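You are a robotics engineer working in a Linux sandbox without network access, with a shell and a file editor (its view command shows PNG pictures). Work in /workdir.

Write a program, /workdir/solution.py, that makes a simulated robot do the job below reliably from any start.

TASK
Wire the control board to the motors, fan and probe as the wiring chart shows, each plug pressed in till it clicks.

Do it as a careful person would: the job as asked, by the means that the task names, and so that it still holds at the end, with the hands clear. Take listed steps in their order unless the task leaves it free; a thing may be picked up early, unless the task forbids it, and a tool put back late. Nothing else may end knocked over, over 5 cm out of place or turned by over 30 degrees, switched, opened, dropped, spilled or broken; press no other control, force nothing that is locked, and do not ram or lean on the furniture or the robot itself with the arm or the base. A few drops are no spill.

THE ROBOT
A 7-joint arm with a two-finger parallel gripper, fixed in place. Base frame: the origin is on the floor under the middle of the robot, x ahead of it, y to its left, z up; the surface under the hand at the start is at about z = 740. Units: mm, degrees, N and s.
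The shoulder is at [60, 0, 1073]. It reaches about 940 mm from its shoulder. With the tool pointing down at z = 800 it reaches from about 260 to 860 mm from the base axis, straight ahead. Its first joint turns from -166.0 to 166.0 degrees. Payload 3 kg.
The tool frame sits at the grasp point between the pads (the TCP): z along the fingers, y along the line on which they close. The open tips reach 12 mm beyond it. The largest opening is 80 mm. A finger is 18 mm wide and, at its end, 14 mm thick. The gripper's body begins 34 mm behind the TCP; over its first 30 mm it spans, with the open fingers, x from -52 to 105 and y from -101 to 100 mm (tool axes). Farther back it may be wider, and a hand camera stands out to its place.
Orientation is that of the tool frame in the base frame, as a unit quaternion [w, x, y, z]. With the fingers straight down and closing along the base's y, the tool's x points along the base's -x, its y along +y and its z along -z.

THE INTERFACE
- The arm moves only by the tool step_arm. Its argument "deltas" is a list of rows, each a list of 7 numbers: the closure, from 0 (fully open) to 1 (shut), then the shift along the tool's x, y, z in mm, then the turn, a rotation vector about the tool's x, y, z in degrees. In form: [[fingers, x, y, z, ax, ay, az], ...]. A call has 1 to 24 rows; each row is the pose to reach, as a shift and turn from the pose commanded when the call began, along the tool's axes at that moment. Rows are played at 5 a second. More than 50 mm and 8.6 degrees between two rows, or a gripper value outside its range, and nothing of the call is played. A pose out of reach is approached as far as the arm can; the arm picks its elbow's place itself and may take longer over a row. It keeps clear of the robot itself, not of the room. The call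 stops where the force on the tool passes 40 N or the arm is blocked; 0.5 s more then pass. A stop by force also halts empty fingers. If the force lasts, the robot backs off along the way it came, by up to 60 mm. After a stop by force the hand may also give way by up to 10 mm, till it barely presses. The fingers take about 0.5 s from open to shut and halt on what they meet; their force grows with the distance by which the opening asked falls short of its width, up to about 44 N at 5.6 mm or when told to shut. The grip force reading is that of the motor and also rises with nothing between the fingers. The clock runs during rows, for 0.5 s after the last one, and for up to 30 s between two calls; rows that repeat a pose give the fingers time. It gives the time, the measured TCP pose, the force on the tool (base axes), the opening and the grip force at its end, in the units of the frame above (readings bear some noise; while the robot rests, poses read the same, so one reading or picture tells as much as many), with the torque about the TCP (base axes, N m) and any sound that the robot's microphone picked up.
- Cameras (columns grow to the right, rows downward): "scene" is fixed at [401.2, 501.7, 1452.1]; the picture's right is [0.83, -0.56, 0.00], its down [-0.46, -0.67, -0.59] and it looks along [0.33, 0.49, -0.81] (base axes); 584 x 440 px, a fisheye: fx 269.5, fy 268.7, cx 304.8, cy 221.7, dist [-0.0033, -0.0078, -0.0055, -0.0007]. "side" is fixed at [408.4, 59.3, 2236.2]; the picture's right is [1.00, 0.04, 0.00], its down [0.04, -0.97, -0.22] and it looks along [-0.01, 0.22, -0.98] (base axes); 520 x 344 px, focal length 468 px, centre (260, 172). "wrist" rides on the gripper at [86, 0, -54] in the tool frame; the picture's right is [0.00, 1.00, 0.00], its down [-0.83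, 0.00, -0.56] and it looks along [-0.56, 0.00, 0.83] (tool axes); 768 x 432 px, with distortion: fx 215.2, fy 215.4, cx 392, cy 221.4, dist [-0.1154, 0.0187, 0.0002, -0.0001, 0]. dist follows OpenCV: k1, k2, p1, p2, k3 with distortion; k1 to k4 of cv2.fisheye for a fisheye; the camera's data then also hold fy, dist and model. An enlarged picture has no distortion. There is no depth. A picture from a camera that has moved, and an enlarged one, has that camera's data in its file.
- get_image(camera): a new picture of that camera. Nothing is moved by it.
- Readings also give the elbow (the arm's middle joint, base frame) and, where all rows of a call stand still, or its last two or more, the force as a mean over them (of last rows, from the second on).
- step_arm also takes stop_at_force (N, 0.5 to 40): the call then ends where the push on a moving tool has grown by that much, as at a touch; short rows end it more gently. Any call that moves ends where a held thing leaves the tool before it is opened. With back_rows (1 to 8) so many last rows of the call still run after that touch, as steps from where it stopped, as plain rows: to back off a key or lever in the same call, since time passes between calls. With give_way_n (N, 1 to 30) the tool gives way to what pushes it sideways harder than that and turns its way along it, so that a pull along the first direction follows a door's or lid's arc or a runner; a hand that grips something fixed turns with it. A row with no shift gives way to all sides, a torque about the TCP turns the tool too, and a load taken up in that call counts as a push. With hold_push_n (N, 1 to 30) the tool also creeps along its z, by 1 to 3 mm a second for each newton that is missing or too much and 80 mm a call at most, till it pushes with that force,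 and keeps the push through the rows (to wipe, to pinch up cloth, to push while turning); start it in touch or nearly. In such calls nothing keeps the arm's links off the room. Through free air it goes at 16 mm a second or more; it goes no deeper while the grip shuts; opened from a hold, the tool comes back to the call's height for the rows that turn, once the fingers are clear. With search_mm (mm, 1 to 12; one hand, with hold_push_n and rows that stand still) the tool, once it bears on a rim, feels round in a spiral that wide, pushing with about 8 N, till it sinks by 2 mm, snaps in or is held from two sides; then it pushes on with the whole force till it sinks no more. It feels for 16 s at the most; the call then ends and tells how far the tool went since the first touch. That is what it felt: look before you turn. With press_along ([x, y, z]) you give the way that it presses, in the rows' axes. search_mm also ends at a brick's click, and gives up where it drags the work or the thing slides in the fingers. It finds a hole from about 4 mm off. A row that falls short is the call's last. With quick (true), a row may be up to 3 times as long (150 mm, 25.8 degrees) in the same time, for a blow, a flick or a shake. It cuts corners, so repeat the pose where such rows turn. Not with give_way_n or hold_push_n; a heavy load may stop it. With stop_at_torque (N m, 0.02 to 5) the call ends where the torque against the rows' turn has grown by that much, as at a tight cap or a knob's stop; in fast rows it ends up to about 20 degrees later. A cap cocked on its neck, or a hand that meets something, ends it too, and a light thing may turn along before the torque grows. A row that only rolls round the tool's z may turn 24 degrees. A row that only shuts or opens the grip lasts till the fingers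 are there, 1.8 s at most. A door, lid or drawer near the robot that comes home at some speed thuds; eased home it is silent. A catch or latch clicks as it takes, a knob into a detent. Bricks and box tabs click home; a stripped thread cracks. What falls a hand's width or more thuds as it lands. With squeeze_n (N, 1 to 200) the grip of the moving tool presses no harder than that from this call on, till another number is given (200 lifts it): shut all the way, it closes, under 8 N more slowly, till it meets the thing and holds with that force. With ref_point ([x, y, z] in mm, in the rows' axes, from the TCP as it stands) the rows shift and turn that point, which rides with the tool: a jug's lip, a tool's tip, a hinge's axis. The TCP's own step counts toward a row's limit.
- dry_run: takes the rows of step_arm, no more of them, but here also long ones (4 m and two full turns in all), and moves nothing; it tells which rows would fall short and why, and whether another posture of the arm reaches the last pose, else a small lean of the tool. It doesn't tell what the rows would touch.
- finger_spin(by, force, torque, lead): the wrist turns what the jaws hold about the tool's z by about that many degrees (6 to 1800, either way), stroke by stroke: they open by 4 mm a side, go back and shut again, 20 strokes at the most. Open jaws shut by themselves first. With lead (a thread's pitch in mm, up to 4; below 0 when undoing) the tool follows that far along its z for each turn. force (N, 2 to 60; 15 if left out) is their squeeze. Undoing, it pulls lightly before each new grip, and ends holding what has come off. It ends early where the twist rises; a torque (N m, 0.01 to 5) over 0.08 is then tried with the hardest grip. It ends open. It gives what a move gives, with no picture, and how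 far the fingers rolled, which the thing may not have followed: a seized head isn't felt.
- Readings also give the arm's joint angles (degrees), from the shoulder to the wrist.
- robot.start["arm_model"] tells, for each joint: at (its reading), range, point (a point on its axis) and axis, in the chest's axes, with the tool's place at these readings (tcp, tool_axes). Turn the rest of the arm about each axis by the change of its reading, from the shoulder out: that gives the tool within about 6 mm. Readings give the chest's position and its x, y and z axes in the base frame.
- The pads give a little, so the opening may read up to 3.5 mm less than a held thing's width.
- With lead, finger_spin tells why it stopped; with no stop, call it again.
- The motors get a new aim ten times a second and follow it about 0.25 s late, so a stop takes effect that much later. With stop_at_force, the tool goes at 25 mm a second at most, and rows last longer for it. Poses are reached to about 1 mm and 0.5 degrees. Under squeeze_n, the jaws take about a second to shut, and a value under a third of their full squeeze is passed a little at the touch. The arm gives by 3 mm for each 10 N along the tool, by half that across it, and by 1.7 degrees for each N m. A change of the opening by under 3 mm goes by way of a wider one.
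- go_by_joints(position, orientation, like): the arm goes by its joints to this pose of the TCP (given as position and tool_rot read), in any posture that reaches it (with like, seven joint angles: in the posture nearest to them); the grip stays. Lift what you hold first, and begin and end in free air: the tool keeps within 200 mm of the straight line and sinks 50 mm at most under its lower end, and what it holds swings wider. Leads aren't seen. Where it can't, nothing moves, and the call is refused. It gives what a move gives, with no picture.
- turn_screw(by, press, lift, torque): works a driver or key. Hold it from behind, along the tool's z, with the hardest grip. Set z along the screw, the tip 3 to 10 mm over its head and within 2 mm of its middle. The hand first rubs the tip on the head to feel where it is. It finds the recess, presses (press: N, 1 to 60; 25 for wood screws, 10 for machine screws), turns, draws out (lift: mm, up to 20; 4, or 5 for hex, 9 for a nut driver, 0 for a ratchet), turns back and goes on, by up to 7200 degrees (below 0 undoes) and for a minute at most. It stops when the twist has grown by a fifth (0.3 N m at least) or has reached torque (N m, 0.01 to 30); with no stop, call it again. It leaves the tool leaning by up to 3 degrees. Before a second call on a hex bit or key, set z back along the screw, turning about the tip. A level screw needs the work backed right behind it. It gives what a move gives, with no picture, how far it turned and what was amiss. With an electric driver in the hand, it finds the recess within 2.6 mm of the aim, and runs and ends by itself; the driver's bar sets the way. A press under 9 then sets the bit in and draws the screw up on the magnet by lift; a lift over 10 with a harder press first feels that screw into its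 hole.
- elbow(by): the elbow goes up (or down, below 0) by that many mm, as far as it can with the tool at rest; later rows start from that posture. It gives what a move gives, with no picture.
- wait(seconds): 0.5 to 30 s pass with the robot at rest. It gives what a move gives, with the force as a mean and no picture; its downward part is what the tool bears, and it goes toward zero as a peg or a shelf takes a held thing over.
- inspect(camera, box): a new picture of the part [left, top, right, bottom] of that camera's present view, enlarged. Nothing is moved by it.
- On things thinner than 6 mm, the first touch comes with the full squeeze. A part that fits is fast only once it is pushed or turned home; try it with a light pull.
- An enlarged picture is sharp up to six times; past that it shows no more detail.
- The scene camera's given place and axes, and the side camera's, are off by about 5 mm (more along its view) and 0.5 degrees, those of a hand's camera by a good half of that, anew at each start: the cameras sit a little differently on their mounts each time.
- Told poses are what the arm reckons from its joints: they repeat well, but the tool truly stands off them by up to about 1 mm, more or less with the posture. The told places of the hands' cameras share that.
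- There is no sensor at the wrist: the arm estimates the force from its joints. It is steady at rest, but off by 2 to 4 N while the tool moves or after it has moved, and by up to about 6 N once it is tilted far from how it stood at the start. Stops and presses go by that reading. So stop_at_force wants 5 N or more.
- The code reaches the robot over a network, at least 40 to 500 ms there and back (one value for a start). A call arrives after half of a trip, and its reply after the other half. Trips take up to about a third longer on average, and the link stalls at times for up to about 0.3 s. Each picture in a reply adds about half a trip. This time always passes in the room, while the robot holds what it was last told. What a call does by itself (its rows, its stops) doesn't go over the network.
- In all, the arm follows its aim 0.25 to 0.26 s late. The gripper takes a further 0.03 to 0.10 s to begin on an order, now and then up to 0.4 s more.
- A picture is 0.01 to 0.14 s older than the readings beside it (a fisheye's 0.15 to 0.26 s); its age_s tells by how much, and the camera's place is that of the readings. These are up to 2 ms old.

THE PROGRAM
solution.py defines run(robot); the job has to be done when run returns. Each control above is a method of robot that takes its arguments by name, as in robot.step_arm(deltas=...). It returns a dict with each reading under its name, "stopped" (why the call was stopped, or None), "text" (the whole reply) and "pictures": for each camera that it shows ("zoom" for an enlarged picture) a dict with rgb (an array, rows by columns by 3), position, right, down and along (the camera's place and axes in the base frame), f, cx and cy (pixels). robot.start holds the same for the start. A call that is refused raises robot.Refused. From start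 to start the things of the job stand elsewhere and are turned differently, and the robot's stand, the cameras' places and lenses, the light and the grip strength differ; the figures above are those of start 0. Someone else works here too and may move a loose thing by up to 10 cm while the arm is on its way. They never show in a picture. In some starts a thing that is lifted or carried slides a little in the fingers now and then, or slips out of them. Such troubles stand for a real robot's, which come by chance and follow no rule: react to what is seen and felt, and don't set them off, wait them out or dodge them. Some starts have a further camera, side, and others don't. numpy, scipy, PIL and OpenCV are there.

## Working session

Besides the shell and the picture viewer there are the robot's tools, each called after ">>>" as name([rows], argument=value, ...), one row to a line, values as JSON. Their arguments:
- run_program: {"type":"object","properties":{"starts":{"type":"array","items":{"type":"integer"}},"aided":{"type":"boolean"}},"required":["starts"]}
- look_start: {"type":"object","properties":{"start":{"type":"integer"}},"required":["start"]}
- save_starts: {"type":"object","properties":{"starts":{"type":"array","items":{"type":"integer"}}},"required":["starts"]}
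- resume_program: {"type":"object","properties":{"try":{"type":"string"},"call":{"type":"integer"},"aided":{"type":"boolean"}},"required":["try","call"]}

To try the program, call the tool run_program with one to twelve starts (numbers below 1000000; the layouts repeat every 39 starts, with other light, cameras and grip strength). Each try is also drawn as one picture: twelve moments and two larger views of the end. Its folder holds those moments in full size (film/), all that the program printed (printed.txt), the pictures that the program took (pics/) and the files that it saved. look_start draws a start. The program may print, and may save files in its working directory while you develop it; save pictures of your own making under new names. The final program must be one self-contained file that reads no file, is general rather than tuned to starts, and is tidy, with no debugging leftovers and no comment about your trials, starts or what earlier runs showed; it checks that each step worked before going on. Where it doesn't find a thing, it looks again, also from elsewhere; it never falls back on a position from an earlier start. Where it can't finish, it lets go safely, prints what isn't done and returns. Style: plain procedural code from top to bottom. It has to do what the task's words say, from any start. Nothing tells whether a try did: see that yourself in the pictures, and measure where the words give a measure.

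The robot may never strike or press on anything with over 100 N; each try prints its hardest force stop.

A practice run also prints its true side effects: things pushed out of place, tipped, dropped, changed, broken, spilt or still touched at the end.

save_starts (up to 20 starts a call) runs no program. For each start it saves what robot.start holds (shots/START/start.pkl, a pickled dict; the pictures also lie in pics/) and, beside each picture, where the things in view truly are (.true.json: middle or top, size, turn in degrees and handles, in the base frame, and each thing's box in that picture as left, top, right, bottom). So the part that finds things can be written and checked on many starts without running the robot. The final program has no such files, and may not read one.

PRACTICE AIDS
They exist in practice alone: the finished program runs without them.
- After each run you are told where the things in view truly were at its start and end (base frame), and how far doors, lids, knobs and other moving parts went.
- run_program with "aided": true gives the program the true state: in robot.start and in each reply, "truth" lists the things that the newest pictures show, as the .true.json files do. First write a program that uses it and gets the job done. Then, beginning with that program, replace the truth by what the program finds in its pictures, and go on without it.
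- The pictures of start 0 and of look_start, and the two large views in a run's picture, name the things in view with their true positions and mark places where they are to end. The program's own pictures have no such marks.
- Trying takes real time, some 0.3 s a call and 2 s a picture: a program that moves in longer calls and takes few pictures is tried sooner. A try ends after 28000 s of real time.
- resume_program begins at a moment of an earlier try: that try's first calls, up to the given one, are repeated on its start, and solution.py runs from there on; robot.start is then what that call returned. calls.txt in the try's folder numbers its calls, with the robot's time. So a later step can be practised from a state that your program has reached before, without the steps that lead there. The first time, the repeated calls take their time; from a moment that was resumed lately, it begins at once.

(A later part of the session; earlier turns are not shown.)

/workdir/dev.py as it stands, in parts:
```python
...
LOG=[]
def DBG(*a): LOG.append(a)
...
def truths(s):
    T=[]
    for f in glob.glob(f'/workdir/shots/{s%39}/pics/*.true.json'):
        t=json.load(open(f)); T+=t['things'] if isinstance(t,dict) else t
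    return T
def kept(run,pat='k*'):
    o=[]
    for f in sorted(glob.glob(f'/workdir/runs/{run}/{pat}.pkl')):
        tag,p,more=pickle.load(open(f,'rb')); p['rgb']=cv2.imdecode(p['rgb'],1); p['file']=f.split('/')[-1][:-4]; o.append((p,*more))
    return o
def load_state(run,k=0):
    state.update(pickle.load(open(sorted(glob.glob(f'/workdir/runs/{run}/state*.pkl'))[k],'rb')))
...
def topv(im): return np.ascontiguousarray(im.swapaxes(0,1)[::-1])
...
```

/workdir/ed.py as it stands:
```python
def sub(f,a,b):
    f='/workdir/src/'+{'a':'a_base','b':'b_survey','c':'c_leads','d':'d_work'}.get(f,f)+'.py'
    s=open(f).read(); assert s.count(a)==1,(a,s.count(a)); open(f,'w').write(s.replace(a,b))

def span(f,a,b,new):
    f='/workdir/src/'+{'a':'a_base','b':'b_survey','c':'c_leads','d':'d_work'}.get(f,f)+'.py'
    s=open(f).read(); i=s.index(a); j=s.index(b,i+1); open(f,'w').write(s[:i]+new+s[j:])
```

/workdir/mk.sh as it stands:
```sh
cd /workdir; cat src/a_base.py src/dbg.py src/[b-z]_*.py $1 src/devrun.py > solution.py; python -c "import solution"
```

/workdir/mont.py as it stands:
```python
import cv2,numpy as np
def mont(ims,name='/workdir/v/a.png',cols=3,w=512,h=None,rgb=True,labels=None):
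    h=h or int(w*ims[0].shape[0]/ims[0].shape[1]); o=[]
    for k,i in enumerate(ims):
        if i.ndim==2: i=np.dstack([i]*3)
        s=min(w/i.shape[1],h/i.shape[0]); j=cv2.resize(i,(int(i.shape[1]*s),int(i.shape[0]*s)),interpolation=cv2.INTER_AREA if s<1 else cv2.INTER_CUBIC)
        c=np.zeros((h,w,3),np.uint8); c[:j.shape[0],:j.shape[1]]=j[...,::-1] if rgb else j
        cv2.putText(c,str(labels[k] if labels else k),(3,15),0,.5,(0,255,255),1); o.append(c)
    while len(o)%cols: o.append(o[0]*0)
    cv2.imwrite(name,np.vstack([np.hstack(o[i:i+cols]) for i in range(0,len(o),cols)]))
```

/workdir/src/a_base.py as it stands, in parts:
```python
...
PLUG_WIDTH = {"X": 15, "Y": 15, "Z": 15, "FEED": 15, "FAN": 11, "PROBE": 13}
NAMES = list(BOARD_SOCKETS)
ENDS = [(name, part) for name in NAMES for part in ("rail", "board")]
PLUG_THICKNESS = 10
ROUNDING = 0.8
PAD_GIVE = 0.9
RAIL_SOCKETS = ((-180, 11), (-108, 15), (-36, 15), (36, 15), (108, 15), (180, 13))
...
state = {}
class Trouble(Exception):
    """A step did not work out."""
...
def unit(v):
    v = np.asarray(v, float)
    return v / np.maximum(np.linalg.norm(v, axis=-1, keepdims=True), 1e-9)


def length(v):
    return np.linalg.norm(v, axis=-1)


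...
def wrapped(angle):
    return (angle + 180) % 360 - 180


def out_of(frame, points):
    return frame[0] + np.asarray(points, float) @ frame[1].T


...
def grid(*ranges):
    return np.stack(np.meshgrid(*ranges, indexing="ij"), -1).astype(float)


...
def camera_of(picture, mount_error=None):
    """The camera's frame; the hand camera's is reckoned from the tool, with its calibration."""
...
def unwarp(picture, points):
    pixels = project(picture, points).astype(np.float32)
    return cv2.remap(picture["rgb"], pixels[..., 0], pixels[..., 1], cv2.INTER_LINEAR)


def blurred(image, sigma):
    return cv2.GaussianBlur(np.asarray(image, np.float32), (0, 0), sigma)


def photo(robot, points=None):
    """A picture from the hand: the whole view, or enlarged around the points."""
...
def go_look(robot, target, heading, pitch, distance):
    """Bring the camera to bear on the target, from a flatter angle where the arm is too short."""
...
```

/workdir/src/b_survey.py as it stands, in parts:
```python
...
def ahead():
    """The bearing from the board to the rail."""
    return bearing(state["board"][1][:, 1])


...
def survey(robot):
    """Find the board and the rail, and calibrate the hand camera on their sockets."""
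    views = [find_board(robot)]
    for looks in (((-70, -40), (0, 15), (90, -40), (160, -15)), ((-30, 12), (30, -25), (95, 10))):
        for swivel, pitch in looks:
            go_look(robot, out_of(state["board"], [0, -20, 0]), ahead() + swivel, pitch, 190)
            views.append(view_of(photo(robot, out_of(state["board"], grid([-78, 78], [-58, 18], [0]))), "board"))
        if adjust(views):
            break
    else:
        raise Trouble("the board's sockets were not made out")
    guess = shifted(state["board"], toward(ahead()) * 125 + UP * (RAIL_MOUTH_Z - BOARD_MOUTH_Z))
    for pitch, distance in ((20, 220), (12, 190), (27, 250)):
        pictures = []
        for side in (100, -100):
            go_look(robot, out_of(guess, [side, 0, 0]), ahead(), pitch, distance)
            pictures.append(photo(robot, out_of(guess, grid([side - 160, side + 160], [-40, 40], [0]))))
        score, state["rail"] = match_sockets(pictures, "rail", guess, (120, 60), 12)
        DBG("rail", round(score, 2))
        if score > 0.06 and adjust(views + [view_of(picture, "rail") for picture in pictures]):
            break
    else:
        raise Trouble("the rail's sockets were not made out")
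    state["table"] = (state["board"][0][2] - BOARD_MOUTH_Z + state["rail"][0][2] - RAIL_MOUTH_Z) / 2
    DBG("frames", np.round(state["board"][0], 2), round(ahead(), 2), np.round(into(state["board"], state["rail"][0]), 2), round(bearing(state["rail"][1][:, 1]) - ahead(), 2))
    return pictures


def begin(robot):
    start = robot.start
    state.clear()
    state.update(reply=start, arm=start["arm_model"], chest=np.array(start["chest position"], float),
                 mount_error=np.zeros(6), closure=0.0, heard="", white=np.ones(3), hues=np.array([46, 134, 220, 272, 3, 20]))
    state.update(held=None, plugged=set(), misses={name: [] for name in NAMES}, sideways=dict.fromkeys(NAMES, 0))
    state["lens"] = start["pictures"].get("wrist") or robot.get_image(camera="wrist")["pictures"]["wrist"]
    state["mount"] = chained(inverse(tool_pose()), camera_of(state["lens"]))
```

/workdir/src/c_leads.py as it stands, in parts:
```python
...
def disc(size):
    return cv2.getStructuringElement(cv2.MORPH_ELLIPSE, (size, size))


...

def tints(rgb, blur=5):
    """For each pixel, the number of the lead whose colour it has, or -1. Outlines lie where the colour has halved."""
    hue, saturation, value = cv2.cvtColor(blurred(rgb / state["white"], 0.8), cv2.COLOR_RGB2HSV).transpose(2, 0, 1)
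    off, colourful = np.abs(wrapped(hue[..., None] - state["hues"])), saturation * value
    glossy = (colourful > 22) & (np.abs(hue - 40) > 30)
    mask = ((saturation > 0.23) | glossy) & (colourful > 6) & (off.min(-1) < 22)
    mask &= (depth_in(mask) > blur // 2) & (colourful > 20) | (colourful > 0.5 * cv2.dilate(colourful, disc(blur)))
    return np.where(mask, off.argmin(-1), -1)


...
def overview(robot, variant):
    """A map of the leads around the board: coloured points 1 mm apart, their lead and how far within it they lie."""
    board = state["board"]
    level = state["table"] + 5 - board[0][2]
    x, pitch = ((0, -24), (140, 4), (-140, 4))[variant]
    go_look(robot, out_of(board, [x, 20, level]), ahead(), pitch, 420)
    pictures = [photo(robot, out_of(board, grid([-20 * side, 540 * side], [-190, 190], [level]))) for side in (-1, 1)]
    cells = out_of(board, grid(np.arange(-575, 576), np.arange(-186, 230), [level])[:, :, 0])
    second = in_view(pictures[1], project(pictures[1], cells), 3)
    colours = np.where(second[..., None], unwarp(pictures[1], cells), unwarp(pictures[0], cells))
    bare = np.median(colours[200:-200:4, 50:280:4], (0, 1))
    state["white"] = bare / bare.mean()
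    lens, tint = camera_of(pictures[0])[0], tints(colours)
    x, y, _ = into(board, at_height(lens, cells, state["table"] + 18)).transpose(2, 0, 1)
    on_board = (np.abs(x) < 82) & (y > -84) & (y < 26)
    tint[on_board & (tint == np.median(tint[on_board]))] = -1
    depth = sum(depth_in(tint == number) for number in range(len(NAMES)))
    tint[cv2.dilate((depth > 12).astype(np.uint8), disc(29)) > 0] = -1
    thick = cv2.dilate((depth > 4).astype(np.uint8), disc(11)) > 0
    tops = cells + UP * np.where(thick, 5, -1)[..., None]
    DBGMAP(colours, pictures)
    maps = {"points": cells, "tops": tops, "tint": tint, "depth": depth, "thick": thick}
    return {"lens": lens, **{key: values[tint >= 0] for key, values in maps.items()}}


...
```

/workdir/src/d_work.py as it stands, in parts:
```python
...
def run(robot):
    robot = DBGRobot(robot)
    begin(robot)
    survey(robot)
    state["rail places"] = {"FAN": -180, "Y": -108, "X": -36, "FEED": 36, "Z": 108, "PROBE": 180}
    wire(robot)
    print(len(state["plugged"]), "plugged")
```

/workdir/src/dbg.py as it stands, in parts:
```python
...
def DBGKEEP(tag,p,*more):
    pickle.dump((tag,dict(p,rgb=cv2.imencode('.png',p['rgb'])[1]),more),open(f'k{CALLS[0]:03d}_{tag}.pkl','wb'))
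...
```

View /workdir/v/a.png

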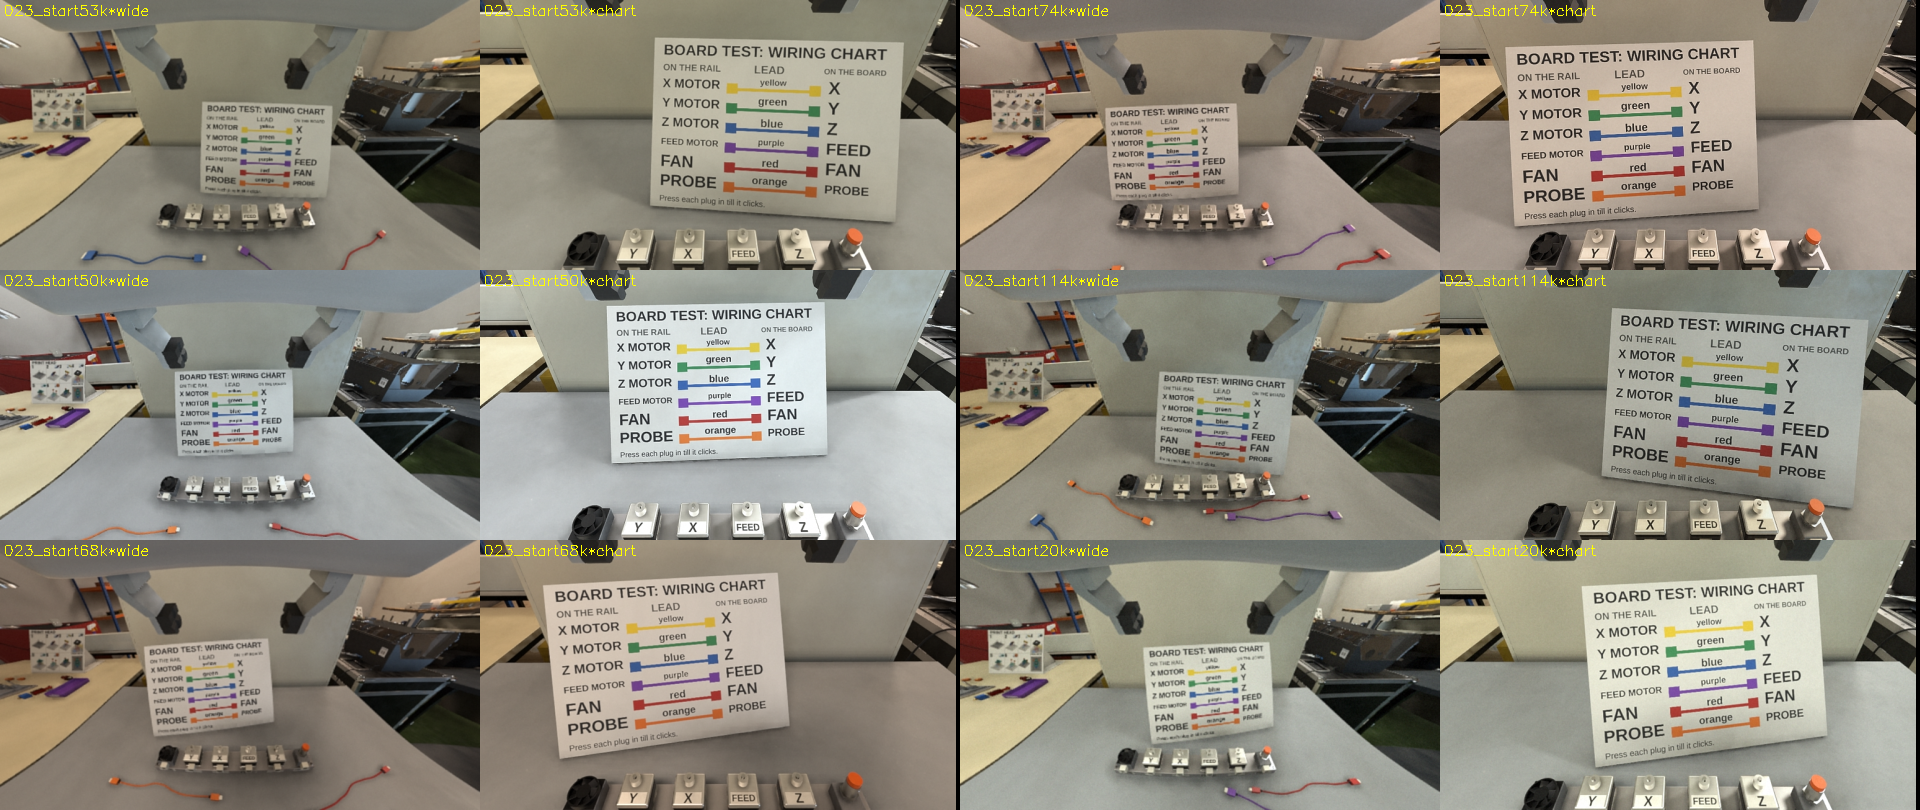

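```bash
cd /workdir && cat > t21.py <<'E'
exec(open('dev.py').read())
print(sorted({t['name'] for k in range(39) for t in truths(k)}))
r='023_start74'; load_state(r)
ims=[];L=[]
for z in (18,20,22,24):
  for t in ('k*_rail*','k*tops','k*chart'):
    for p in kept(r,t):
        ims.append(topv(unwarp(p[0],out_of(state['rail'],grid(np.arange(-140,140,.4),np.arange(0,50,.4),[z])[:,:,0])))); L.append(f'{z} {t}')
mont(ims,cols=2,w=700,labels=L)
E
python t21.py
```

```text
['blue lead', 'blue plug', 'green lead', 'green plug', 'orange lead', 'orange plug', 'purple lead', 'purple plug', 'red lead', 'red plug', 'yellow lead', 'yellow plug']
```

View /workdir/v/a.png

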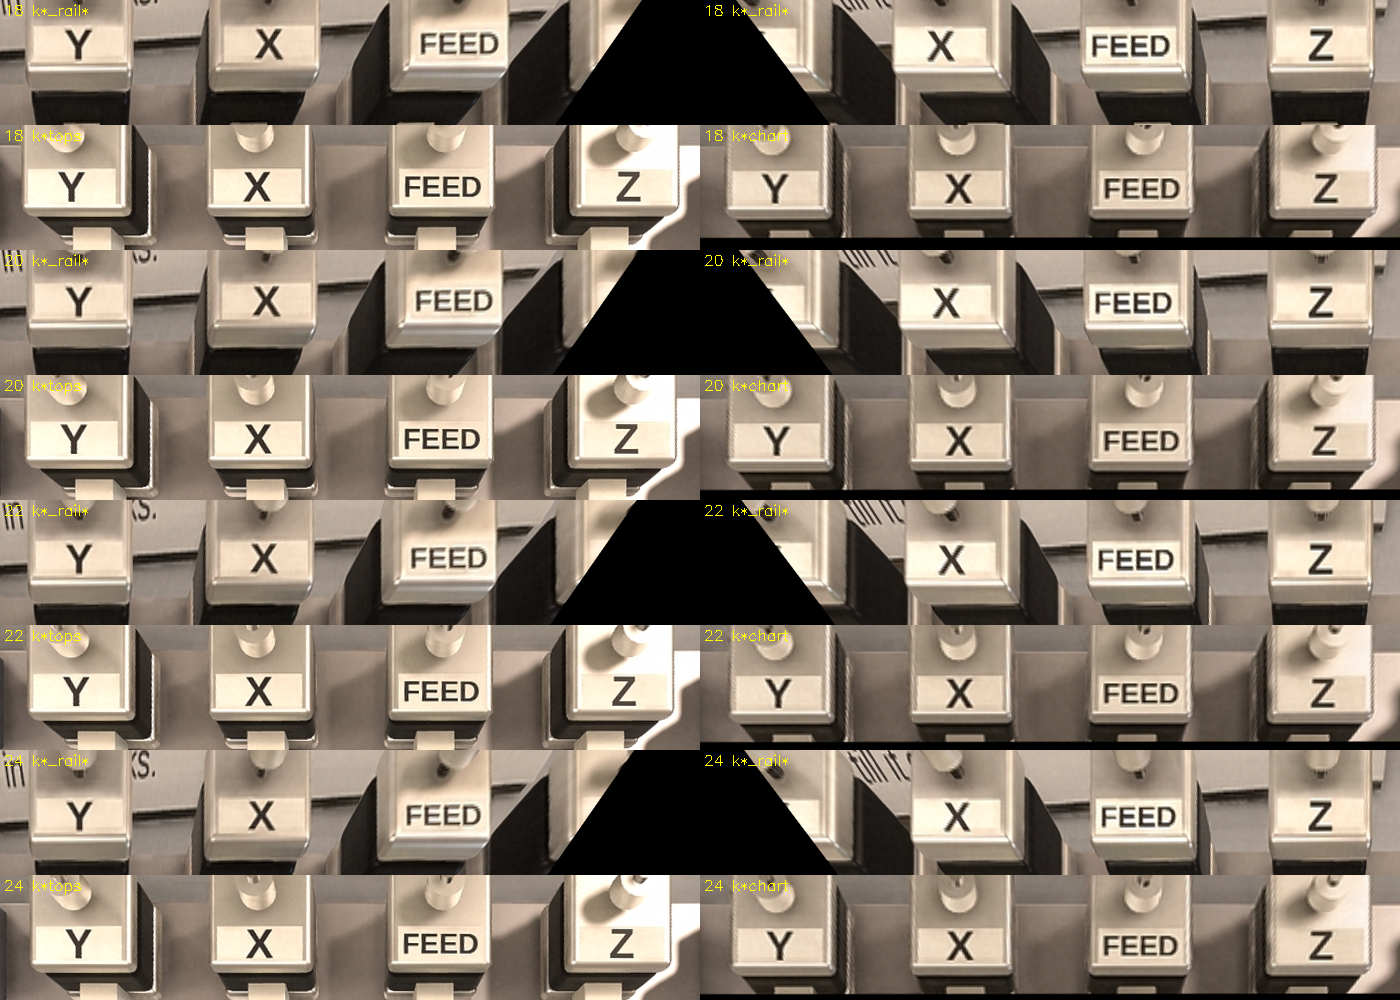

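```bash
cd /workdir && cat > src/c_mchart.py <<'E'
# ---------------------------------------------------------------- reading the chart and the labels

def first_word(patch):
    """The first dark word on a pale patch: its shape at a standard size, and its width over its height."""
    grey = blurred(patch.mean(2), 0.7)
    ink = np.percentile(grey, 80) - grey
    dark = ink >= 0.45 * ink.max()
    rows, columns = np.flatnonzero(dark.any(1)), np.flatnonzero(dark.any(0))
    last = columns[np.r_[np.diff(columns) > 0.3 * len(rows) + 1, True]][0]
    word = ink[rows[0]:rows[-1] + 1, columns[0]:last + 1]
    shape = blurred(cv2.resize(word, (48, 20), interpolation=cv2.INTER_AREA), 1.3).ravel()
    return unit(shape - shape.mean()), word.shape[1] / word.shape[0]


def read_names(patches, names):
    """Which of the names each patch begins with; each name stands on one of them."""
    words = [first_word(patch) for patch in patches]
    models = [first_word(cv2.putText(np.full((90, 330, 3), 255, np.uint8), name, (10, 70), cv2.FONT_HERSHEY_SIMPLEX, 2.3,
                                     (0, 0, 0), 9)) for name in names]
    likeness = np.array([[shape @ model - abs(np.log(aspect / usual)) for model, usual in models] for shape, aspect in words])
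    rows, columns = linear_sum_assignment(likeness, maximize=True)
    DBG("READ", np.round(likeness[rows, columns], 2).tolist(), np.round(np.sort(likeness, 1)[:, -2], 2).tolist(), columns)
    if likeness[rows, columns].min() < 0.1 or (likeness.argmax(1) != columns).sum() > 1:
        raise Trouble("the labels could not be read")
    return [names[k] for k in columns]


def chart_bars(picture):
    """The six coloured bars that stand for the leads, from the top: the pixels of their two ends, and their hues."""
    hue, saturation, value = cv2.cvtColor(blurred(picture["rgb"] / state["white"], 0.8), cv2.COLOR_RGB2HSV).transpose(2, 0, 1)
    colourful = saturation * value
    mask = (saturation > 0.25) & (colourful > 15) & (colourful > 0.45 * cv2.dilate(colourful, disc(5)))
    count, labels, sizes, _ = cv2.connectedComponentsWithStats(mask.astype(np.uint8))
    right, down = (state["rail"][1].T @ camera_of(picture)[1])[[0, 2], :2] * [[1], [-1]]
    bars = []
    for label in np.flatnonzero(sizes[1:, cv2.CC_STAT_AREA] > 100) + 1:
        pixels = np.argwhere(labels == label)[:, ::-1]
        way = np.linalg.eigh(np.cov(pixels.T))[1][:, ::-1]
        along, across = ((pixels - pixels.mean(0)) @ (way * np.sign(right @ way[:, 0]))).T
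        share = (along - along.min()) / np.ptp(along)
        if 6 < np.ptp(along) / (np.ptp(across) + 1) < 16:
            tint = np.angle(np.sum((colourful * np.exp(1j * np.radians(hue)))[labels == label]), deg=True)
            bars.append((np.array([pixels[share < 0.11].mean(0), pixels[share > 0.89].mean(0)]), tint))
    for ends, _ in bars:
        span = ends[1] - ends[0]
        stack = [bar for bar in bars if length(bar[0] - ends).max() < length(span)
                 and np.abs((bar[0] - ends) @ span).max() < 0.25 * span @ span]
        if len(stack) == len(NAMES):
            return [np.array(column) for column in zip(*sorted(stack, key=lambda bar: bar[0].mean(0) @ down))]
    raise Trouble("the wiring chart was not found")


def read_chart(picture):
    """The chart's rows, as (device on the rail, hue of the lead, socket on the board)."""
    ends, hues = chart_bars(picture)
    sheet = cv2.findHomography(grid(range(len(NAMES)), [0, 1]).reshape(-1, 2), ends.reshape(-1, 2))[0]

    def column(left, right):
        cells = [cv2.perspectiveTransform(grid(row + np.linspace(-0.55, 0.3, 40), np.arange(left, right, 0.005)), sheet)
                 for row in range(len(NAMES))]
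        PATCHES.extend([cv2.remap(picture["rgb"], cell.astype(np.float32), None, cv2.INTER_CUBIC) for cell in cells])
        return read_names([cv2.remap(picture["rgb"], cell.astype(np.float32), None, cv2.INTER_CUBIC) for cell in cells], NAMES)

    leads = linear_sum_assignment(wrapped(hues[:, None] - LEAD_HUES) ** 2)[1]
    DBG("HUES", hues)
    return list(zip(column(-0.85, -0.1), LEAD_HUES[leads], column(1.1, 1.75)))


def read_rail(picture):
    """Each device's place along the rail: the fan and the probe by their sockets' size, the motors by their labels."""
    places = {}
    for width in set(PLUG_WIDTH.values()):
        names, spots = [name for name in NAMES if PLUG_WIDTH[name] == width], [x for x, size in RAIL_SOCKETS if size == width]
        if len(names) > 1:
            label = grid(np.arange(-17.5, 17.6, 0.3), np.arange(30.5, 15, -0.3), [24.5])[:, :, 0].swapaxes(0, 1)
            PATCHES.extend([unwarp(picture, out_of(state["rail"], label + [x, 0, 0])) for x in spots])
            names = read_names([unwarp(picture, out_of(state["rail"], label + [x, 0, 0])) for x in spots], names)
        places.update(zip(names, spots))
    return places


E
python - <<'E'
exec(open('/workdir/ed.py').read())
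sub('a','PLUG_THICKNESS = 10\n','PLUG_THICKNESS = 10\nLEAD_HUES = np.array([3, 20, 46, 134, 220, 272])\n')
E
cat > t21.py <<'E'
exec(open('dev.py').read())
R=['023_start%d'%s for s in (53,74,50,114,68,20)]
PATCHES=[]
for r in R:
    load_state(r); p=kept(r,'k*chart')[0][0]; LOG.clear()
    b=np.median(p['rgb'],(0,1)); state['white']=b/b.mean()
    t=time.time()
    try: print(read_chart(p))
    except Trouble as e: print(e)
    try: print(read_rail(p))
    except Trouble as e: print(e)
    for l in LOG: print('   ',*l)
    print(time.time()-t)
mont(PATCHES,cols=16,w=120,h=50,labels=['']*len(PATCHES))
E
python t21.py
```

```text
[('X', np.int64(46), 'X'), ('Y', np.int64(134), 'Y'), ('Z', np.int64(220), 'Z'), ('FEED', np.int64(272), 'FEED'), ('FAN', np.int64(3), 'FAN'), ('PROBE', np.int64(20), 'PROBE')]
{'FAN': -180, 'PROBE': 180, 'Y': -108, 'X': -36, 'FEED': 36, 'Z': 108}
    HUES [  49.28  144.75 -138.93  -95.79    0.85   20.8 ]
    READ [0.83, 0.93, 0.83, 0.64, 0.55, 0.66] [0.36, 0.34, 0.29, 0.04, 0.14, -0.4] [0 1 2 3 4 5]
    READ [0.69, 0.91, 0.8, 0.6, 0.56, 0.62] [0.26, 0.28, 0.19, 0.17, 0.15, -0.47] [0 1 2 3 4 5]
    READ [0.93, 0.81, 0.65, 0.85] [0.33, 0.37, -1.55, 0.27] [1 0 3 2]
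0.15101194381713867
[('X', np.int64(46), 'X'), ('Y', np.int64(134), 'Y'), ('Z', np.int64(220), 'Z'), ('FEED', np.int64(272), 'FEED'), ('FAN', np.int64(3), 'FAN'), ('PROBE', np.int64(20), 'PROBE')]
{'FAN': -180, 'PROBE': 180, 'Y': -108, 'X': -36, 'FEED': 36, 'Z': 108}
    HUES [  49.16  140.23 -140.    -92.08    1.99   22.12]
    READ [0.81, 0.92, 0.85, 0.7, 0.57, 0.65] [0.34, 0.27, 0.25, 0.1, 0.14, -0.38] [0 1 2 3 4 5]
    READ [0.69, 0.87, 0.8, 0.65, 0.56, 0.63] [0.25, 0.24, 0.21, 0.12, 0.15, -0.41] [0 1 2 3 4 5]
    READ [0.92, 0.78, 0.65, 0.87] [0.29, 0.34, -1.49, 0.24] [1 0 3 2]
0.13570928573608398
[('X', np.int64(46), 'X'), ('Y', np.int64(134), 'Y'), ('Z', np.int64(220), 'Z'), ('FEED', np.int64(272), 'FEED'), ('FAN', np.int64(3), 'FAN'), ('PROBE', np.int64(20), 'PROBE')]
{'FAN': -180, 'PROBE': 180, 'Y': -108, 'X': -36, 'FEED': 36, 'Z': 108}
    HUES [  50.59  144.13 -141.84  -94.29    0.9    23.17]
    READ [0.82, 0.9, 0.86, 0.67, 0.57, 0.66] [0.37, 0.26, 0.28, 0.1, 0.13, -0.39] [0 1 2 3 4 5]
    READ [0.76, 0.84, 0.79, 0.61, 0.57, 0.64] [0.31, 0.19, 0.19, 0.19, 0.15, -0.38] [0 1 2 3 4 5]
    READ [0.86, 0.77, 0.74, 0.92] [0.24, 0.34, -1.46, 0.29] [1 0 3 2]
0.154127836227417
[('X', np.int64(46), 'X'), ('Y', np.int64(134), 'Y'), ('Z', np.int64(220), 'Z'), ('FEED', np.int64(272), 'FEED'), ('FAN', np.int64(3), 'FAN'), ('PROBE', np.int64(20), 'PROBE')]
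{'FAN': -180, 'PROBE': 180, 'Y': -108, 'X': -36, 'FEED': 36, 'Z': 108}
    HUES [  50.53  148.63 -139.13  -97.49   -0.1    20.83]
    READ [0.86, 0.94, 0.89, 0.68, 0.57, 0.65] [0.37, 0.33, 0.31, 0.09, 0.15, -0.38] [0 1 2 3 4 5]
    READ [0.72, 0.83, 0.8, 0.61, 0.56, 0.64] [0.27, 0.2, 0.19, 0.19, 0.13, -0.4] [0 1 2 3 4 5]
    READ [0.87, 0.68, 0.76, 0.86] [0.23, 0.26, -1.44, 0.24] [1 0 3 2]
0.1454145908355713
[('X', np.int64(46), 'X'), ('Y', np.int64(134), 'Y'), ('Z', np.int64(220), 'Z'), ('FEED', np.int64(272), 'FEED'), ('FAN', np.int64(3), 'FAN'), ('PROBE', np.int64(20), 'PROBE')]
the labels could not be read
    HUES [  49.06  146.58 -137.74  -96.66   -0.9    19.99]
    READ [0.78, 0.91, 0.85, 0.66, 0.58, 0.61] [0.36, 0.29, 0.29, 0.1, 0.14, -0.42] [0 1 2 3 4 5]
    READ [0.76, 0.88, 0.8, 0.6, 0.56, 0.61] [0.32, 0.23, 0.21, 0.2, 0.14, -0.46] [0 1 2 3 4 5]
    READ [-2.51, 0.81, 0.66, 0.85] [-2.51, 0.4, -1.52, 0.27] [1 0 3 2]
0.1530170440673828
[('X', np.int64(46), 'X'), ('Y', np.int64(134), 'Y'), ('Z', np.int64(220), 'Z'), ('FEED', np.int64(272), 'FEED'), ('FAN', np.int64(3), 'FAN'), ('PROBE', np.int64(20), 'PROBE')]
{'FAN': -180, 'PROBE': 180, 'Y': -108, 'X': -36, 'FEED': 36, 'Z': 108}
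    HUES [  49.13  145.75 -138.62  -96.31   -0.35   20.57]
    READ [0.83, 0.96, 0.88, 0.67, 0.57, 0.65] [0.37, 0.35, 0.33, 0.13, 0.14, -0.39] [0 1 2 3 4 5]
    READ [0.77, 0.85, 0.81, 0.61, 0.56, 0.61] [0.32, 0.23, 0.23, 0.18, 0.13, -0.44] [0 1 2 3 4 5]
    READ [0.93, 0.86, 0.64, 0.86] [0.3, 0.45, -1.56, 0.25] [1 0 3 2]
0.15490341186523438
```

View /workdir/v/a.png

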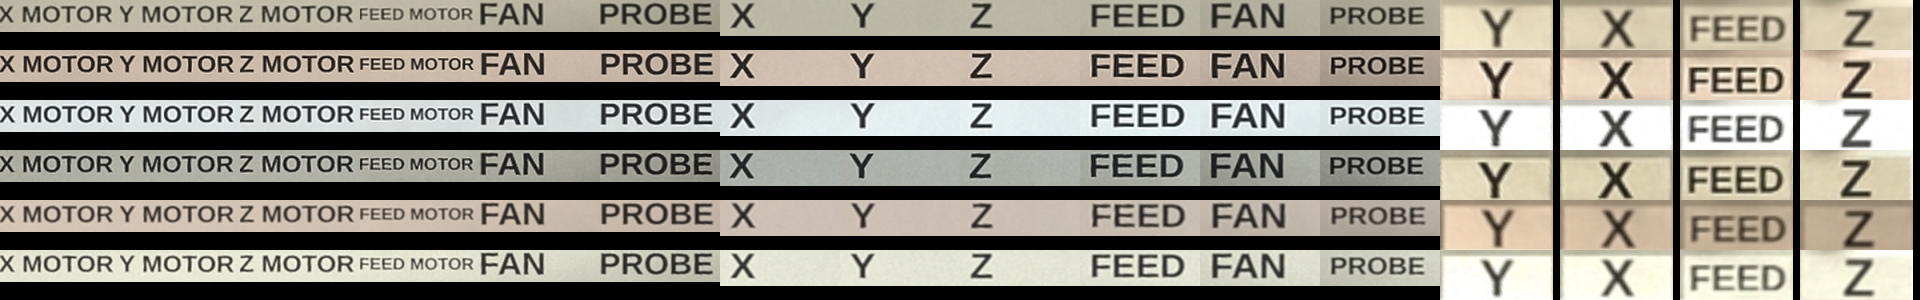

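```bash
cd /workdir && python - <<'E'
exec(open('/workdir/ed.py').read())
f='c_mchart'
sub(f,'''    dark = ink >= 0.45 * ink.max()
''','''    marks = ndimage.label(ink > 0.45 * ink[8:-8, 8:-8].max())[0]
    dark = ~np.isin(marks, np.r_[0, marks[[0, -1]].ravel(), marks[:, [0, -1]].ravel()]) & (np.bincount(marks.ravel())[marks] > 40)
    if not dark.any():
        raise Trouble("a label is blank")
''')
sub(f,'np.linspace(-0.55, 0.3, 40)','np.linspace(-0.68, 0.36, 49)')
sub(f,'column(-0.85, -0.1)','column(-0.92, -0.08)')
sub(f,'column(1.1, 1.75)','column(1.08, 1.78)')
sub(f,'np.arange(-17.5, 17.6, 0.3), np.arange(30.5, 15, -0.3)','np.arange(-19, 19, 0.3), np.arange(31, 13.5, -0.3)')
sub(f,"count, labels, sizes, _","_, labels, sizes, _")
s=open('src/c_mchart.py').read()
s+='''def read_wiring(robot):
    """Learn each lead's colour and its place on the rail; a lead goes by the name of its socket on the board."""
    for x, pitch, distance in ((0, 25, 420), (70, 34, 400), (-70, 34, 400), (0, 18, 470)):
        try:
            go_look(robot, out_of(state["rail"], [x, 190, 110]), ahead(), pitch, distance)
            picture = photo(robot, out_of(state["rail"], grid([x - 330, x + 330], [170], [0, 200])))
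            DBGKEEP("chart", picture)
            state["white"] = white_of(picture["rgb"])
            rows = {socket: (device, hue) for device, hue, socket in read_chart(picture)}
            places = read_rail(photo(robot, out_of(state["rail"], grid([-140, 140], [0, 45], [25]))))
        except Trouble as trouble:
            print(f"Setback: {trouble}")
            continue
        state["hues"] = np.array([rows[name][1] for name in NAMES])
        state["rail places"] = {name: places[rows[name][0]] for name in NAMES}
        DBG("WIRING", state["hues"], state["rail places"])
        return
    raise Trouble("the wiring could not be read")


'''
open('src/c_mchart.py','w').write(s)
sub('c','''    bare = np.median(colours[200:-200:4, 50:280:4], (0, 1))
    state["white"] = bare / bare.mean()
''','''    state["white"] = white_of(colours[200:-200, 50:280])
''')
sub('c','def tints(','''def white_of(rgb):
    """The colour cast of a picture that is mostly grey."""
    grey = np.median(rgb[::4, ::4], (0, 1))
    return grey / grey.mean()


def tints(''')
sub('b',', white=np.ones(3), hues=np.array([46, 134, 220, 272, 3, 20]))',')')
sub('b','''    return pictures
''','')
sub('d','''    state["rail places"] = {"FAN": -180, "Y": -108, "X": -36, "FEED": 36, "Z": 108, "PROBE": 180}
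''','''    read_wiring(robot)
''')
E
python t21.py | grep -v HUES | cut -c1-150; sed -i '/PATCHES/d' src/c_mchart.py
```

```text
[('X', np.int64(46), 'X'), ('Y', np.int64(134), 'Y'), ('Z', np.int64(220), 'Z'), ('FEED', np.int64(272), 'FEED'), ('FAN', np.int64(3), 'FAN'), ('PROBE
{'FAN': -180, 'PROBE': 180, 'Y': -108, 'X': -36, 'FEED': 36, 'Z': 108}
    READ [0.81, 0.92, 0.85, 0.62, 0.56, 0.64] [0.36, 0.28, 0.28, 0.05, 0.14, -0.4] [0 1 2 3 4 5]
    READ [0.7, 0.91, 0.8, 0.6, 0.56, 0.61] [0.26, 0.28, 0.2, 0.17, 0.15, -0.47] [0 1 2 3 4 5]
    READ [0.92, 0.79, 0.59, 0.85] [0.28, 0.36, -1.59, 0.26] [1 0 3 2]
0.15748953819274902
[('X', np.int64(46), 'X'), ('Y', np.int64(134), 'Y'), ('Z', np.int64(220), 'Z'), ('FEED', np.int64(272), 'FEED'), ('FAN', np.int64(3), 'FAN'), ('PROBE
{'FAN': -180, 'PROBE': 180, 'Y': -108, 'X': -36, 'FEED': 36, 'Z': 108}
    READ [0.81, 0.91, 0.86, 0.69, 0.57, 0.65] [0.34, 0.27, 0.25, 0.08, 0.14, -0.38] [0 1 2 3 4 5]
    READ [0.72, 0.92, 0.84, 0.64, 0.62, 0.63] [0.27, 0.29, 0.25, 0.12, 0.11, -0.37] [0 1 2 3 4 5]
    READ [0.89, 0.79, 0.67, 0.86] [0.26, 0.35, -1.49, 0.23] [1 0 3 2]
0.1645059585571289
[('X', np.int64(46), 'X'), ('Y', np.int64(134), 'Y'), ('Z', np.int64(220), 'Z'), ('FEED', np.int64(272), 'FEED'), ('FAN', np.int64(3), 'FAN'), ('PROBE
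{'FAN': -180, 'PROBE': 180, 'Y': -108, 'X': -36, 'FEED': 36, 'Z': 108}
    READ [0.82, 0.9, 0.86, 0.66, 0.57, 0.65] [0.37, 0.26, 0.29, 0.08, 0.13, -0.39] [0 1 2 3 4 5]
    READ [0.77, 0.84, 0.8, 0.61, 0.57, 0.64] [0.31, 0.19, 0.2, 0.19, 0.15, -0.38] [0 1 2 3 4 5]
    READ [0.87, 0.74, 0.7, 0.89] [0.24, 0.3, -1.47, 0.25] [1 0 3 2]
0.16889047622680664
[('X', np.int64(46), 'X'), ('Y', np.int64(134), 'Y'), ('Z', np.int64(220), 'Z'), ('FEED', np.int64(272), 'FEED'), ('FAN', np.int64(3), 'FAN'), ('PROBE
{'FAN': -180, 'PROBE': 180, 'Y': -108, 'X': -36, 'FEED': 36, 'Z': 108}
    READ [0.79, 0.93, 0.86, 0.67, 0.56, 0.65] [0.34, 0.32, 0.26, 0.08, 0.15, -0.38] [0 1 2 3 4 5]
    READ [0.73, 0.88, 0.82, 0.6, 0.56, 0.63] [0.28, 0.25, 0.21, 0.19, 0.13, -0.4] [0 1 2 3 4 5]
    READ [0.87, 0.73, 0.72, 0.86] [0.24, 0.3, -1.45, 0.24] [1 0 3 2]
0.16498303413391113
[('X', np.int64(46), 'X'), ('Y', np.int64(134), 'Y'), ('Z', np.int64(220), 'Z'), ('FEED', np.int64(272), 'FEED'), ('FAN', np.int64(3), 'FAN'), ('PROBE
{'FAN': -180, 'PROBE': 180, 'Y': -108, 'X': -36, 'FEED': 36, 'Z': 108}
    READ [0.79, 0.9, 0.86, 0.66, 0.57, 0.67] [0.37, 0.29, 0.29, 0.08, 0.14, -0.39] [0 1 2 3 4 5]
    READ [0.76, 0.87, 0.8, 0.6, 0.56, 0.6] [0.33, 0.22, 0.21, 0.2, 0.14, -0.46] [0 1 2 3 4 5]
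    READ [0.94, 0.8, 0.67, 0.89] [0.3, 0.38, -1.53, 0.31] [1 0 3 2]
0.14610028266906738
[('X', np.int64(46), 'X'), ('Y', np.int64(134), 'Y'), ('Z', np.int64(220), 'Z'), ('FEED', np.int64(272), 'FEED'), ('FAN', np.int64(3), 'FAN'), ('PROBE
{'FAN': -180, 'PROBE': 180, 'Y': -108, 'X': -36, 'FEED': 36, 'Z': 108}
    READ [0.85, 0.96, 0.89, 0.68, 0.56, 0.65] [0.4, 0.35, 0.33, 0.12, 0.14, -0.39] [0 1 2 3 4 5]
    READ [0.77, 0.85, 0.81, 0.6, 0.55, 0.57] [0.32, 0.23, 0.23, 0.18, 0.13, -0.47] [0 1 2 3 4 5]
    READ [0.95, 0.83, 0.58, 0.85] [0.33, 0.43, -1.61, 0.24] [1 0 3 2]
0.15281128883361816
```

```bash
cd /workdir && cat ev.sh lg.sh mv.py; for s in 53 20 114; do echo == $s; sh ev.sh 023_start$s 200 110 | grep -v -e check -e near | tail -42; done
```

```text
# ev.sh run [n]
grep -E "FLATTEN|LAYDOWN|PICK|PRESS|TROUBLE|REFUSED|SLID|SHIFT|CHECK|pop|thud|left the" runs/$1/dbg.txt | grep -v "loose set() standing set()" | grep -vE "PRESS.*snap$" | sed 's/array//g; s/  */ /g; s/\[ /[/g; s/ \]/]/g; s/\.[0-9]*//g; s/[(),]//g' | cut -c1-${3:-100} | head -${2:-40}
# lg.sh run from to
awk -v a=$2 -v b=$3 '{n=substr($1,2)+0; if(n>=a&&n<=b)print}' runs/$1/dbg.txt | grep -v " park " | sed 's/array//g; s/  */ /g; s/\[ /[/g; s/ \]/]/g' | cut -c1-${4:-130}
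# mv.py run cols halfwidth calls...  -> crops of maps
import sys,glob
from mont import *
run,cols,h=sys.argv[1],int(sys.argv[2]),int(sys.argv[3])
fs=[f for c in sys.argv[4:] for f in sorted(glob.glob(f'runs/{run}/m{c}.jpg'))]
ims=[cv2.imread(f) for f in fs]; ims=[im[:,im.shape[1]//2-h:im.shape[1]//2+h] for im in ims]
mont(ims,cols=cols,w=min(2*h,1500//cols),rgb=False,labels=[f.split('/')[-1][:-4] for f in fs])
== 53
[262 480] FLATTEN Y 8 [0 89] 10
[263 481] TROUBLE the plug lies on its side
[282 518] PICK Y board [[-269 -103] 64 [-98 -1] 17] 0
[291 529] SHIFT Y [-232 -120 11] 66 13
[298 549] LAYDOWN Y
[301 553] REFUSED [116 -39 -42 144 -33 45 -198]
[324 596] PICK Y board [[416 -81] -111 [149  -46] 101] 5
[333 616] FLATTEN Y 7 [1 89] 10
[352 651] PICK Y rail [[174  -72] -122] 4
[361 671] FLATTEN Y 14 [-47 -90] 10
[362 672] TROUBLE the plug lies on its side
[380 697] PICK Y rail [[176 -75] -136] 4
[387 714] TROUBLE something is in the fingers' way
[405 739] PICK Y rail [[199 -86] -135] 4
[414 757] FLATTEN Y 8 [-0 -71] 10
[415 758] TROUBLE the plug lies on its side
[433 785] PICK Y rail [[199 -86] -135] 4
[442 803] FLATTEN Y 9 [1 -80] 10
[443 805] TROUBLE the plug lies on its side
[461 829] PICK Y rail [[198 -87] -136] 0
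[470 841] SHIFT Y [178 -67 14] -134 13
[475 853] LAYDOWN Y
[495 889] PICK Y rail [[-198  -115] 91] 4
[504 907] FLATTEN Y 9 [-6 -71] 10
[505 908] TROUBLE the plug lies on its side
[523 936] PICK Y rail [[-197 -115] 94] 4
[530 952] TROUBLE something is in the fingers' way
[548 979] PICK Y rail [[-197 -114] 92] 4
[557 999] FLATTEN Y 10 [-2 -82] 10
[558 1000] TROUBLE the plug lies on its side
[576 1028] PICK Y rail [[-197  -113] 92] 0
[585 1041] SHIFT Y [-166 -111 14] 92 13
[590 1054] LAYDOWN Y
[598 1070]  [-175 -82 220] F [1 -0 -2] w 8 [75 -12 -15 148 18 54 50] EXTRA {'heard': 'thud'}
[610 1090] PICK PROBE rail [[-285 -24] 65 [-42 -143] -117] 7
[620 1110] SHIFT EMULATED SLIP [-280 -25 58]
[622 1113] TROUBLE the lead slipped from the fingers
[640 1142] PICK PROBE rail [[-294 -18] 65 [-54 -138] -117] 7
[652 1165] REFUSED [110 -30 -34 143 -23 36 -198]
[671 1208] PICK PROBE board [[358 -63] -108] 2
[698 1257] PICK FAN rail [[401 96] -69 [146 1] 109] 7
[725 1309] PICK FAN board [[-334 -88] 116] 1
== 20
[91 137] TROUBLE the lead slipped from the fingers
[109 159] PICK Z rail [[303 -58] 152 [397 190] -6] 8
[121 181] SHIFT EMULATED SLIP [333 17 254]
[123 184] TROUBLE the lead slipped from the fingers
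[141 206] PICK Z rail [[305 -77] -92 [314 84] -89] 6
[150 223] FLATTEN Z 6 [-0 84] 10
[151 224] TROUBLE the plug lies on its side
[169 245] PICK Z rail [[305 -78] -93 [314 85] -89] 6
[178 262] FLATTEN Z 7 [-0 -82] 10
[179 263] TROUBLE the plug lies on its side
[197 286] PICK Z board [[304 -81] -96 [314 85] -89] 3
[206 302] FLATTEN Z 7 [-0 -85] 10
[225 333] PICK Z rail [[176 71] -126] 0
[234 342] TROUBLE the cable cannot be reached
[239 345] PICK Z rail [[176 71] -125] 0
[248 354] TROUBLE the cable cannot be reached
[253 357] PICK Z rail [[176 71] -126] 0
[262 366] TROUBLE the cable cannot be reached
[267 369] PICK Z rail [[176 71] -125] 0
[276 378] TROUBLE the cable cannot be reached
[281 381] PICK Z rail [[176 71] -126] 0
[290 390] TROUBLE the cable cannot be reached
[295 393] PICK Z rail [[176 71] -125] 0
[304 402] TROUBLE the cable cannot be reached
[309 405] PICK Z rail [[176 70] -126] 0
[318 414] TROUBLE the cable cannot be reached
[323 418] PICK Z rail [[176 71] -125] 0
[332 427] TROUBLE the cable cannot be reached
[337 430] PICK Z rail [[176 71] -126] 0
[346 439] TROUBLE the cable cannot be reached
[351 442] PICK X rail [[151 -124] 98 [421 -99] -86] 8
[378 487] PICK X board [[-177 -46] 87] 2
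[408 532] PICK Y rail [[-194 -117] -108 [-460 -72] 90] 8
[435 573] PICK Y board [[-260 -71] 108] 2
[464 615] PICK FAN rail [[422 89] -82] 4
[474 632]  [274 23 396] F [1 1 -1] w 0 [-17 -15 -2 133 -16 38 -104] STOP the held thing left the tool; the com
[474 632] TROUBLE the lead slipped from the fingers
[489 650] CHECK loose {'Z' 'board'} standing {'Z' 'board'}
[492 652] PICK FAN rail [[462 -18] -129 [227 106] 72] 8
[519 693] PICK FAN board [[-334 -86] 114] 2
[549 737] PICK PROBE rail [[-172 29] -82 [-438 3] 94] 4
[577 786] PICK PROBE board [[349 -64] -102] 2
== 114
[260 355] PICK Y board [[-284 -70] 111] 2
[288 398] PICK FEED board [[-26 87] 38 [212 -37] -110] 0
[297 408] SHIFT FEED [177 -25 13] -111 13
[302 418] LAYDOWN FEED
[325 449] PICK FEED board [[403 -27] -107 [140 4] 73] 4
[334 466] FLATTEN FEED 6 [-9 -2] 15
[358 498] PICK FEED rail [[216 66] -136] 0
[367 511]  [214 67 13] F [0 -1 -0] w 14 [28 54 -4 84 5 42 -73] STOP stopped in row 7: the held thing left the 
[367 511] FLATTEN FEED 9 [-18 -22] 15
[370 513] TROUBLE the plug sits badly between the fingers
[388 532] PICK FEED rail [[218 64] -138] 0
[397 545] FLATTEN FEED 7 [-19 -1] 15
[400 547] TROUBLE the plug sits badly between the fingers
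[418 566] PICK FEED rail [[219 65] -136] 0
[427 576] SHIFT FEED [197 82 22] -155 23
[432 587] LAYDOWN FEED
[452 612] PICK FEED rail [[227 -80] -170] 4
[461 626] FLATTEN FEED 7 [-20 -0] 15
[475 647]  [35 103 120] F [-0 -1 0] w 18 [19 38 20 107 -28 16 -167] EXTRA {'heard': 'pop'}
[485 661] CHECK loose {'FEED' 'board'} standing set
[488 663] PICK FEED board [] 0
[497 673] SHIFT FEED [17 -22 51] -118 13
[502 683] LAYDOWN FEED
[522 709] PICK FEED board [[170 -46] -106] 1
[531 724] FLATTEN FEED 6 [-16 -3] 15
[554 755] PICK Z rail [[-144 -24] -112 [-401 66] 73] 8
[581 798] PICK Z board [[285 -64] -108] 2
[610 839] PICK FAN rail [[306 119] -85 [30 102] 94] 2
[637 879] PICK FAN board [[-344 -80] 110] 2
[664 918] PICK PROBE rail [[-381 156] 72 [-123 80] -104] 0
[673 927] SHIFT PROBE [-327 139 11] 120 31
[678 938] LAYDOWN PROBE
[701 974] PICK PROBE rail [[422 -39] -109 [156 3] 77] 8
[710 989] FLATTEN PROBE 5 [-1 88] 10
[711 990] TROUBLE the plug lies on its side
[729 1008] PICK PROBE rail [[423 -40] -108 [156 2] 77] 8
[738 1024] FLATTEN PROBE 6 [-0 -89] 10
[739 1025] TROUBLE the plug lies on its side
[757 1044] PICK PROBE board [[423 -40] -109 [157 3] 78] 4
[766 1062] FLATTEN PROBE 7 [-1 -89] 10
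[789 1098] PICK PROBE rail [[197 50] -114] 0
[798 1108] SHIFT PROBE [170 60 17] -153 31
```

```bash
cd /workdir && for r in runs/02[23]_*; do echo -n "$r real slips: $(grep 'left the tool' $r/dbg.txt | grep -c ' w 0') y-bias: "; grep " near " $r/dbg.txt | sed 's/\[ */[/g' | awk '{gsub(/[\[\]]/,""); print $7}' | sort -n | awk '{a[NR]=$1} END{print a[int(NR*.2)],a[int(NR/2)],a[int(NR*.8)]}'; grep LINE $r/dbg.txt | awk '{printf "%s ",$4}'; echo; done; sh lg.sh 023_start53 380 390 150; ls runs/023_start53 | grep -E "^s[0-9]" | tr '\n' ' '; cat res.py
```

```text
runs/022_start107 real slips: 0 y-bias: -0.1 0. 0.1
-0.09 -0.44 
runs/022_start40 real slips: 0 y-bias: -3. -0.9 -0.8
-2.34 -2.58 
runs/022_start53 real slips: 0 y-bias: -0.4 -0.3 -0.3
-0.39 
runs/022_start65 real slips: 0 y-bias: -0.5 -0.4 -0.3
-0.45 0.86 
runs/022_start74 real slips: 0 y-bias: -0.2 -0.1 0.
1.17 0.04 
runs/022_start83 real slips: 0 y-bias: 0.6 0.7 0.7
-0.41 0.16 
runs/023_start114 real slips: 0 y-bias: 0.4 0.5 0.6
-0.83 -0.05 
runs/023_start20 real slips: 1 y-bias: -0.1 -0. 0.
-0.06 
runs/023_start50 real slips: 1 y-bias: 0. 0.1 0.1
0.14 -0.2 
runs/023_start53 real slips: 0 y-bias: -0.6 -0.6 -0.6
0.06 
runs/023_start68 real slips: 0 y-bias: -0.6 -0.5 -0.4
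1.33 0.22 
runs/023_start74 real slips: 0 y-bias: -0.3 -0.2 -0.1
0.44 -0.21 
[380 697.5] PICK Y rail [(([176.4, -75.6]), -136)] 4
[380 697.5] plan 23.55 1 4
[381 702.1] . [1.2 58. 339.1] F [-1.3 -0.1 -2.1] w 79.9 [14 9 30 105 -5 92 1]
[382 704.0] . [1.5 58. 339.3] F [-1.9 -0.4 -1.7] w 79.9 [-13 14 60 104 -11 93 6]
[383 706.0] . [1. 58.1 339.3] F [-0.1 0. -1.4] w 79.9 [-28 48 93 102 -38 105 29]
[384 709.4] . [-15.4 -10.2 134.8] F [-0.6 -0.5 -2.] w 79.9 [-54 43 80 153 -134 28 94]
[385 711.0] . [-15.4 -10.1 134.8] F [-1.2 -0.9 -1.9] w 17.0 [-54 43 80 153 -134 28 94]
[386 712.7] . [-14.6 -11.2 61.1] F [0. -2.2 2.8] w 17.3 [-46 57 66 150 -148 38 95]
[387 714.1] . [-15.3 -10.9 59.4] F [-2.1 -2.3 1.8] w 17.0 [-46 57 65 150 -148 38 95] STOP stopped in row 3: the force on the tool changed by as much a
[387 714.1] TROUBLE something is in the fingers' way
[390 716.6] . [-15.2 -10.9 59.6] F [-0.8 -1.8 -0.6] w 23.1 [-46 57 65 150 -148 38 95]
s205_trouble.jpg s206_trouble.jpg s233_trouble.jpg s234_trouble.jpg s263_trouble.jpg s264_trouble.jpg s362_trouble.jpg s363_trouble.jpg s387_trouble.jpg s388_trouble.jpg s415_trouble.jpg s416_trouble.jpg s443_trouble.jpg s444_trouble.jpg s505_trouble.jpg s506_trouble.jpg s530_trouble.jpg s531_trouble.jpg s558_trouble.jpg s559_trouble.jpg s622_trouble.jpg s623_trouble.jpg # usage: res.py run call [limit]  -> solution.py that resumes from the state saved at that call
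import sys,pickle,base64,zlib,subprocess
run,call=sys.argv[1],int(sys.argv[2]); st=pickle.load(open(f'runs/{run}/state{call:03d}.pkl','rb'))
for k in ('scene','reply'): st.pop(k,None)
st['lens']=dict(st['lens'],rgb=st['lens']['rgb']*0)
extra=open(sys.argv[3]).read() if len(sys.argv)>3 else 'def test(robot): wire(robot)\n'
open('/tmp/x.py','w').write(f'''
import base64,zlib
{extra}
def run(robot):
    robot=DBGRobot(robot); CALLS[0]={call}
    state.update(misses=dict.fromkeys(NAMES,0)); state.update(pickle.loads(zlib.decompress(base64.b64decode({base64.b64encode(zlib.compress(pickle.dumps(st)))!r}))))
    state['reply']=robot.wait(seconds=0.5)
    test(robot); print(len(state["plugged"]), "plugged")
''')
subprocess.run('sh mk.sh /tmp/x.py',shell=True)
```

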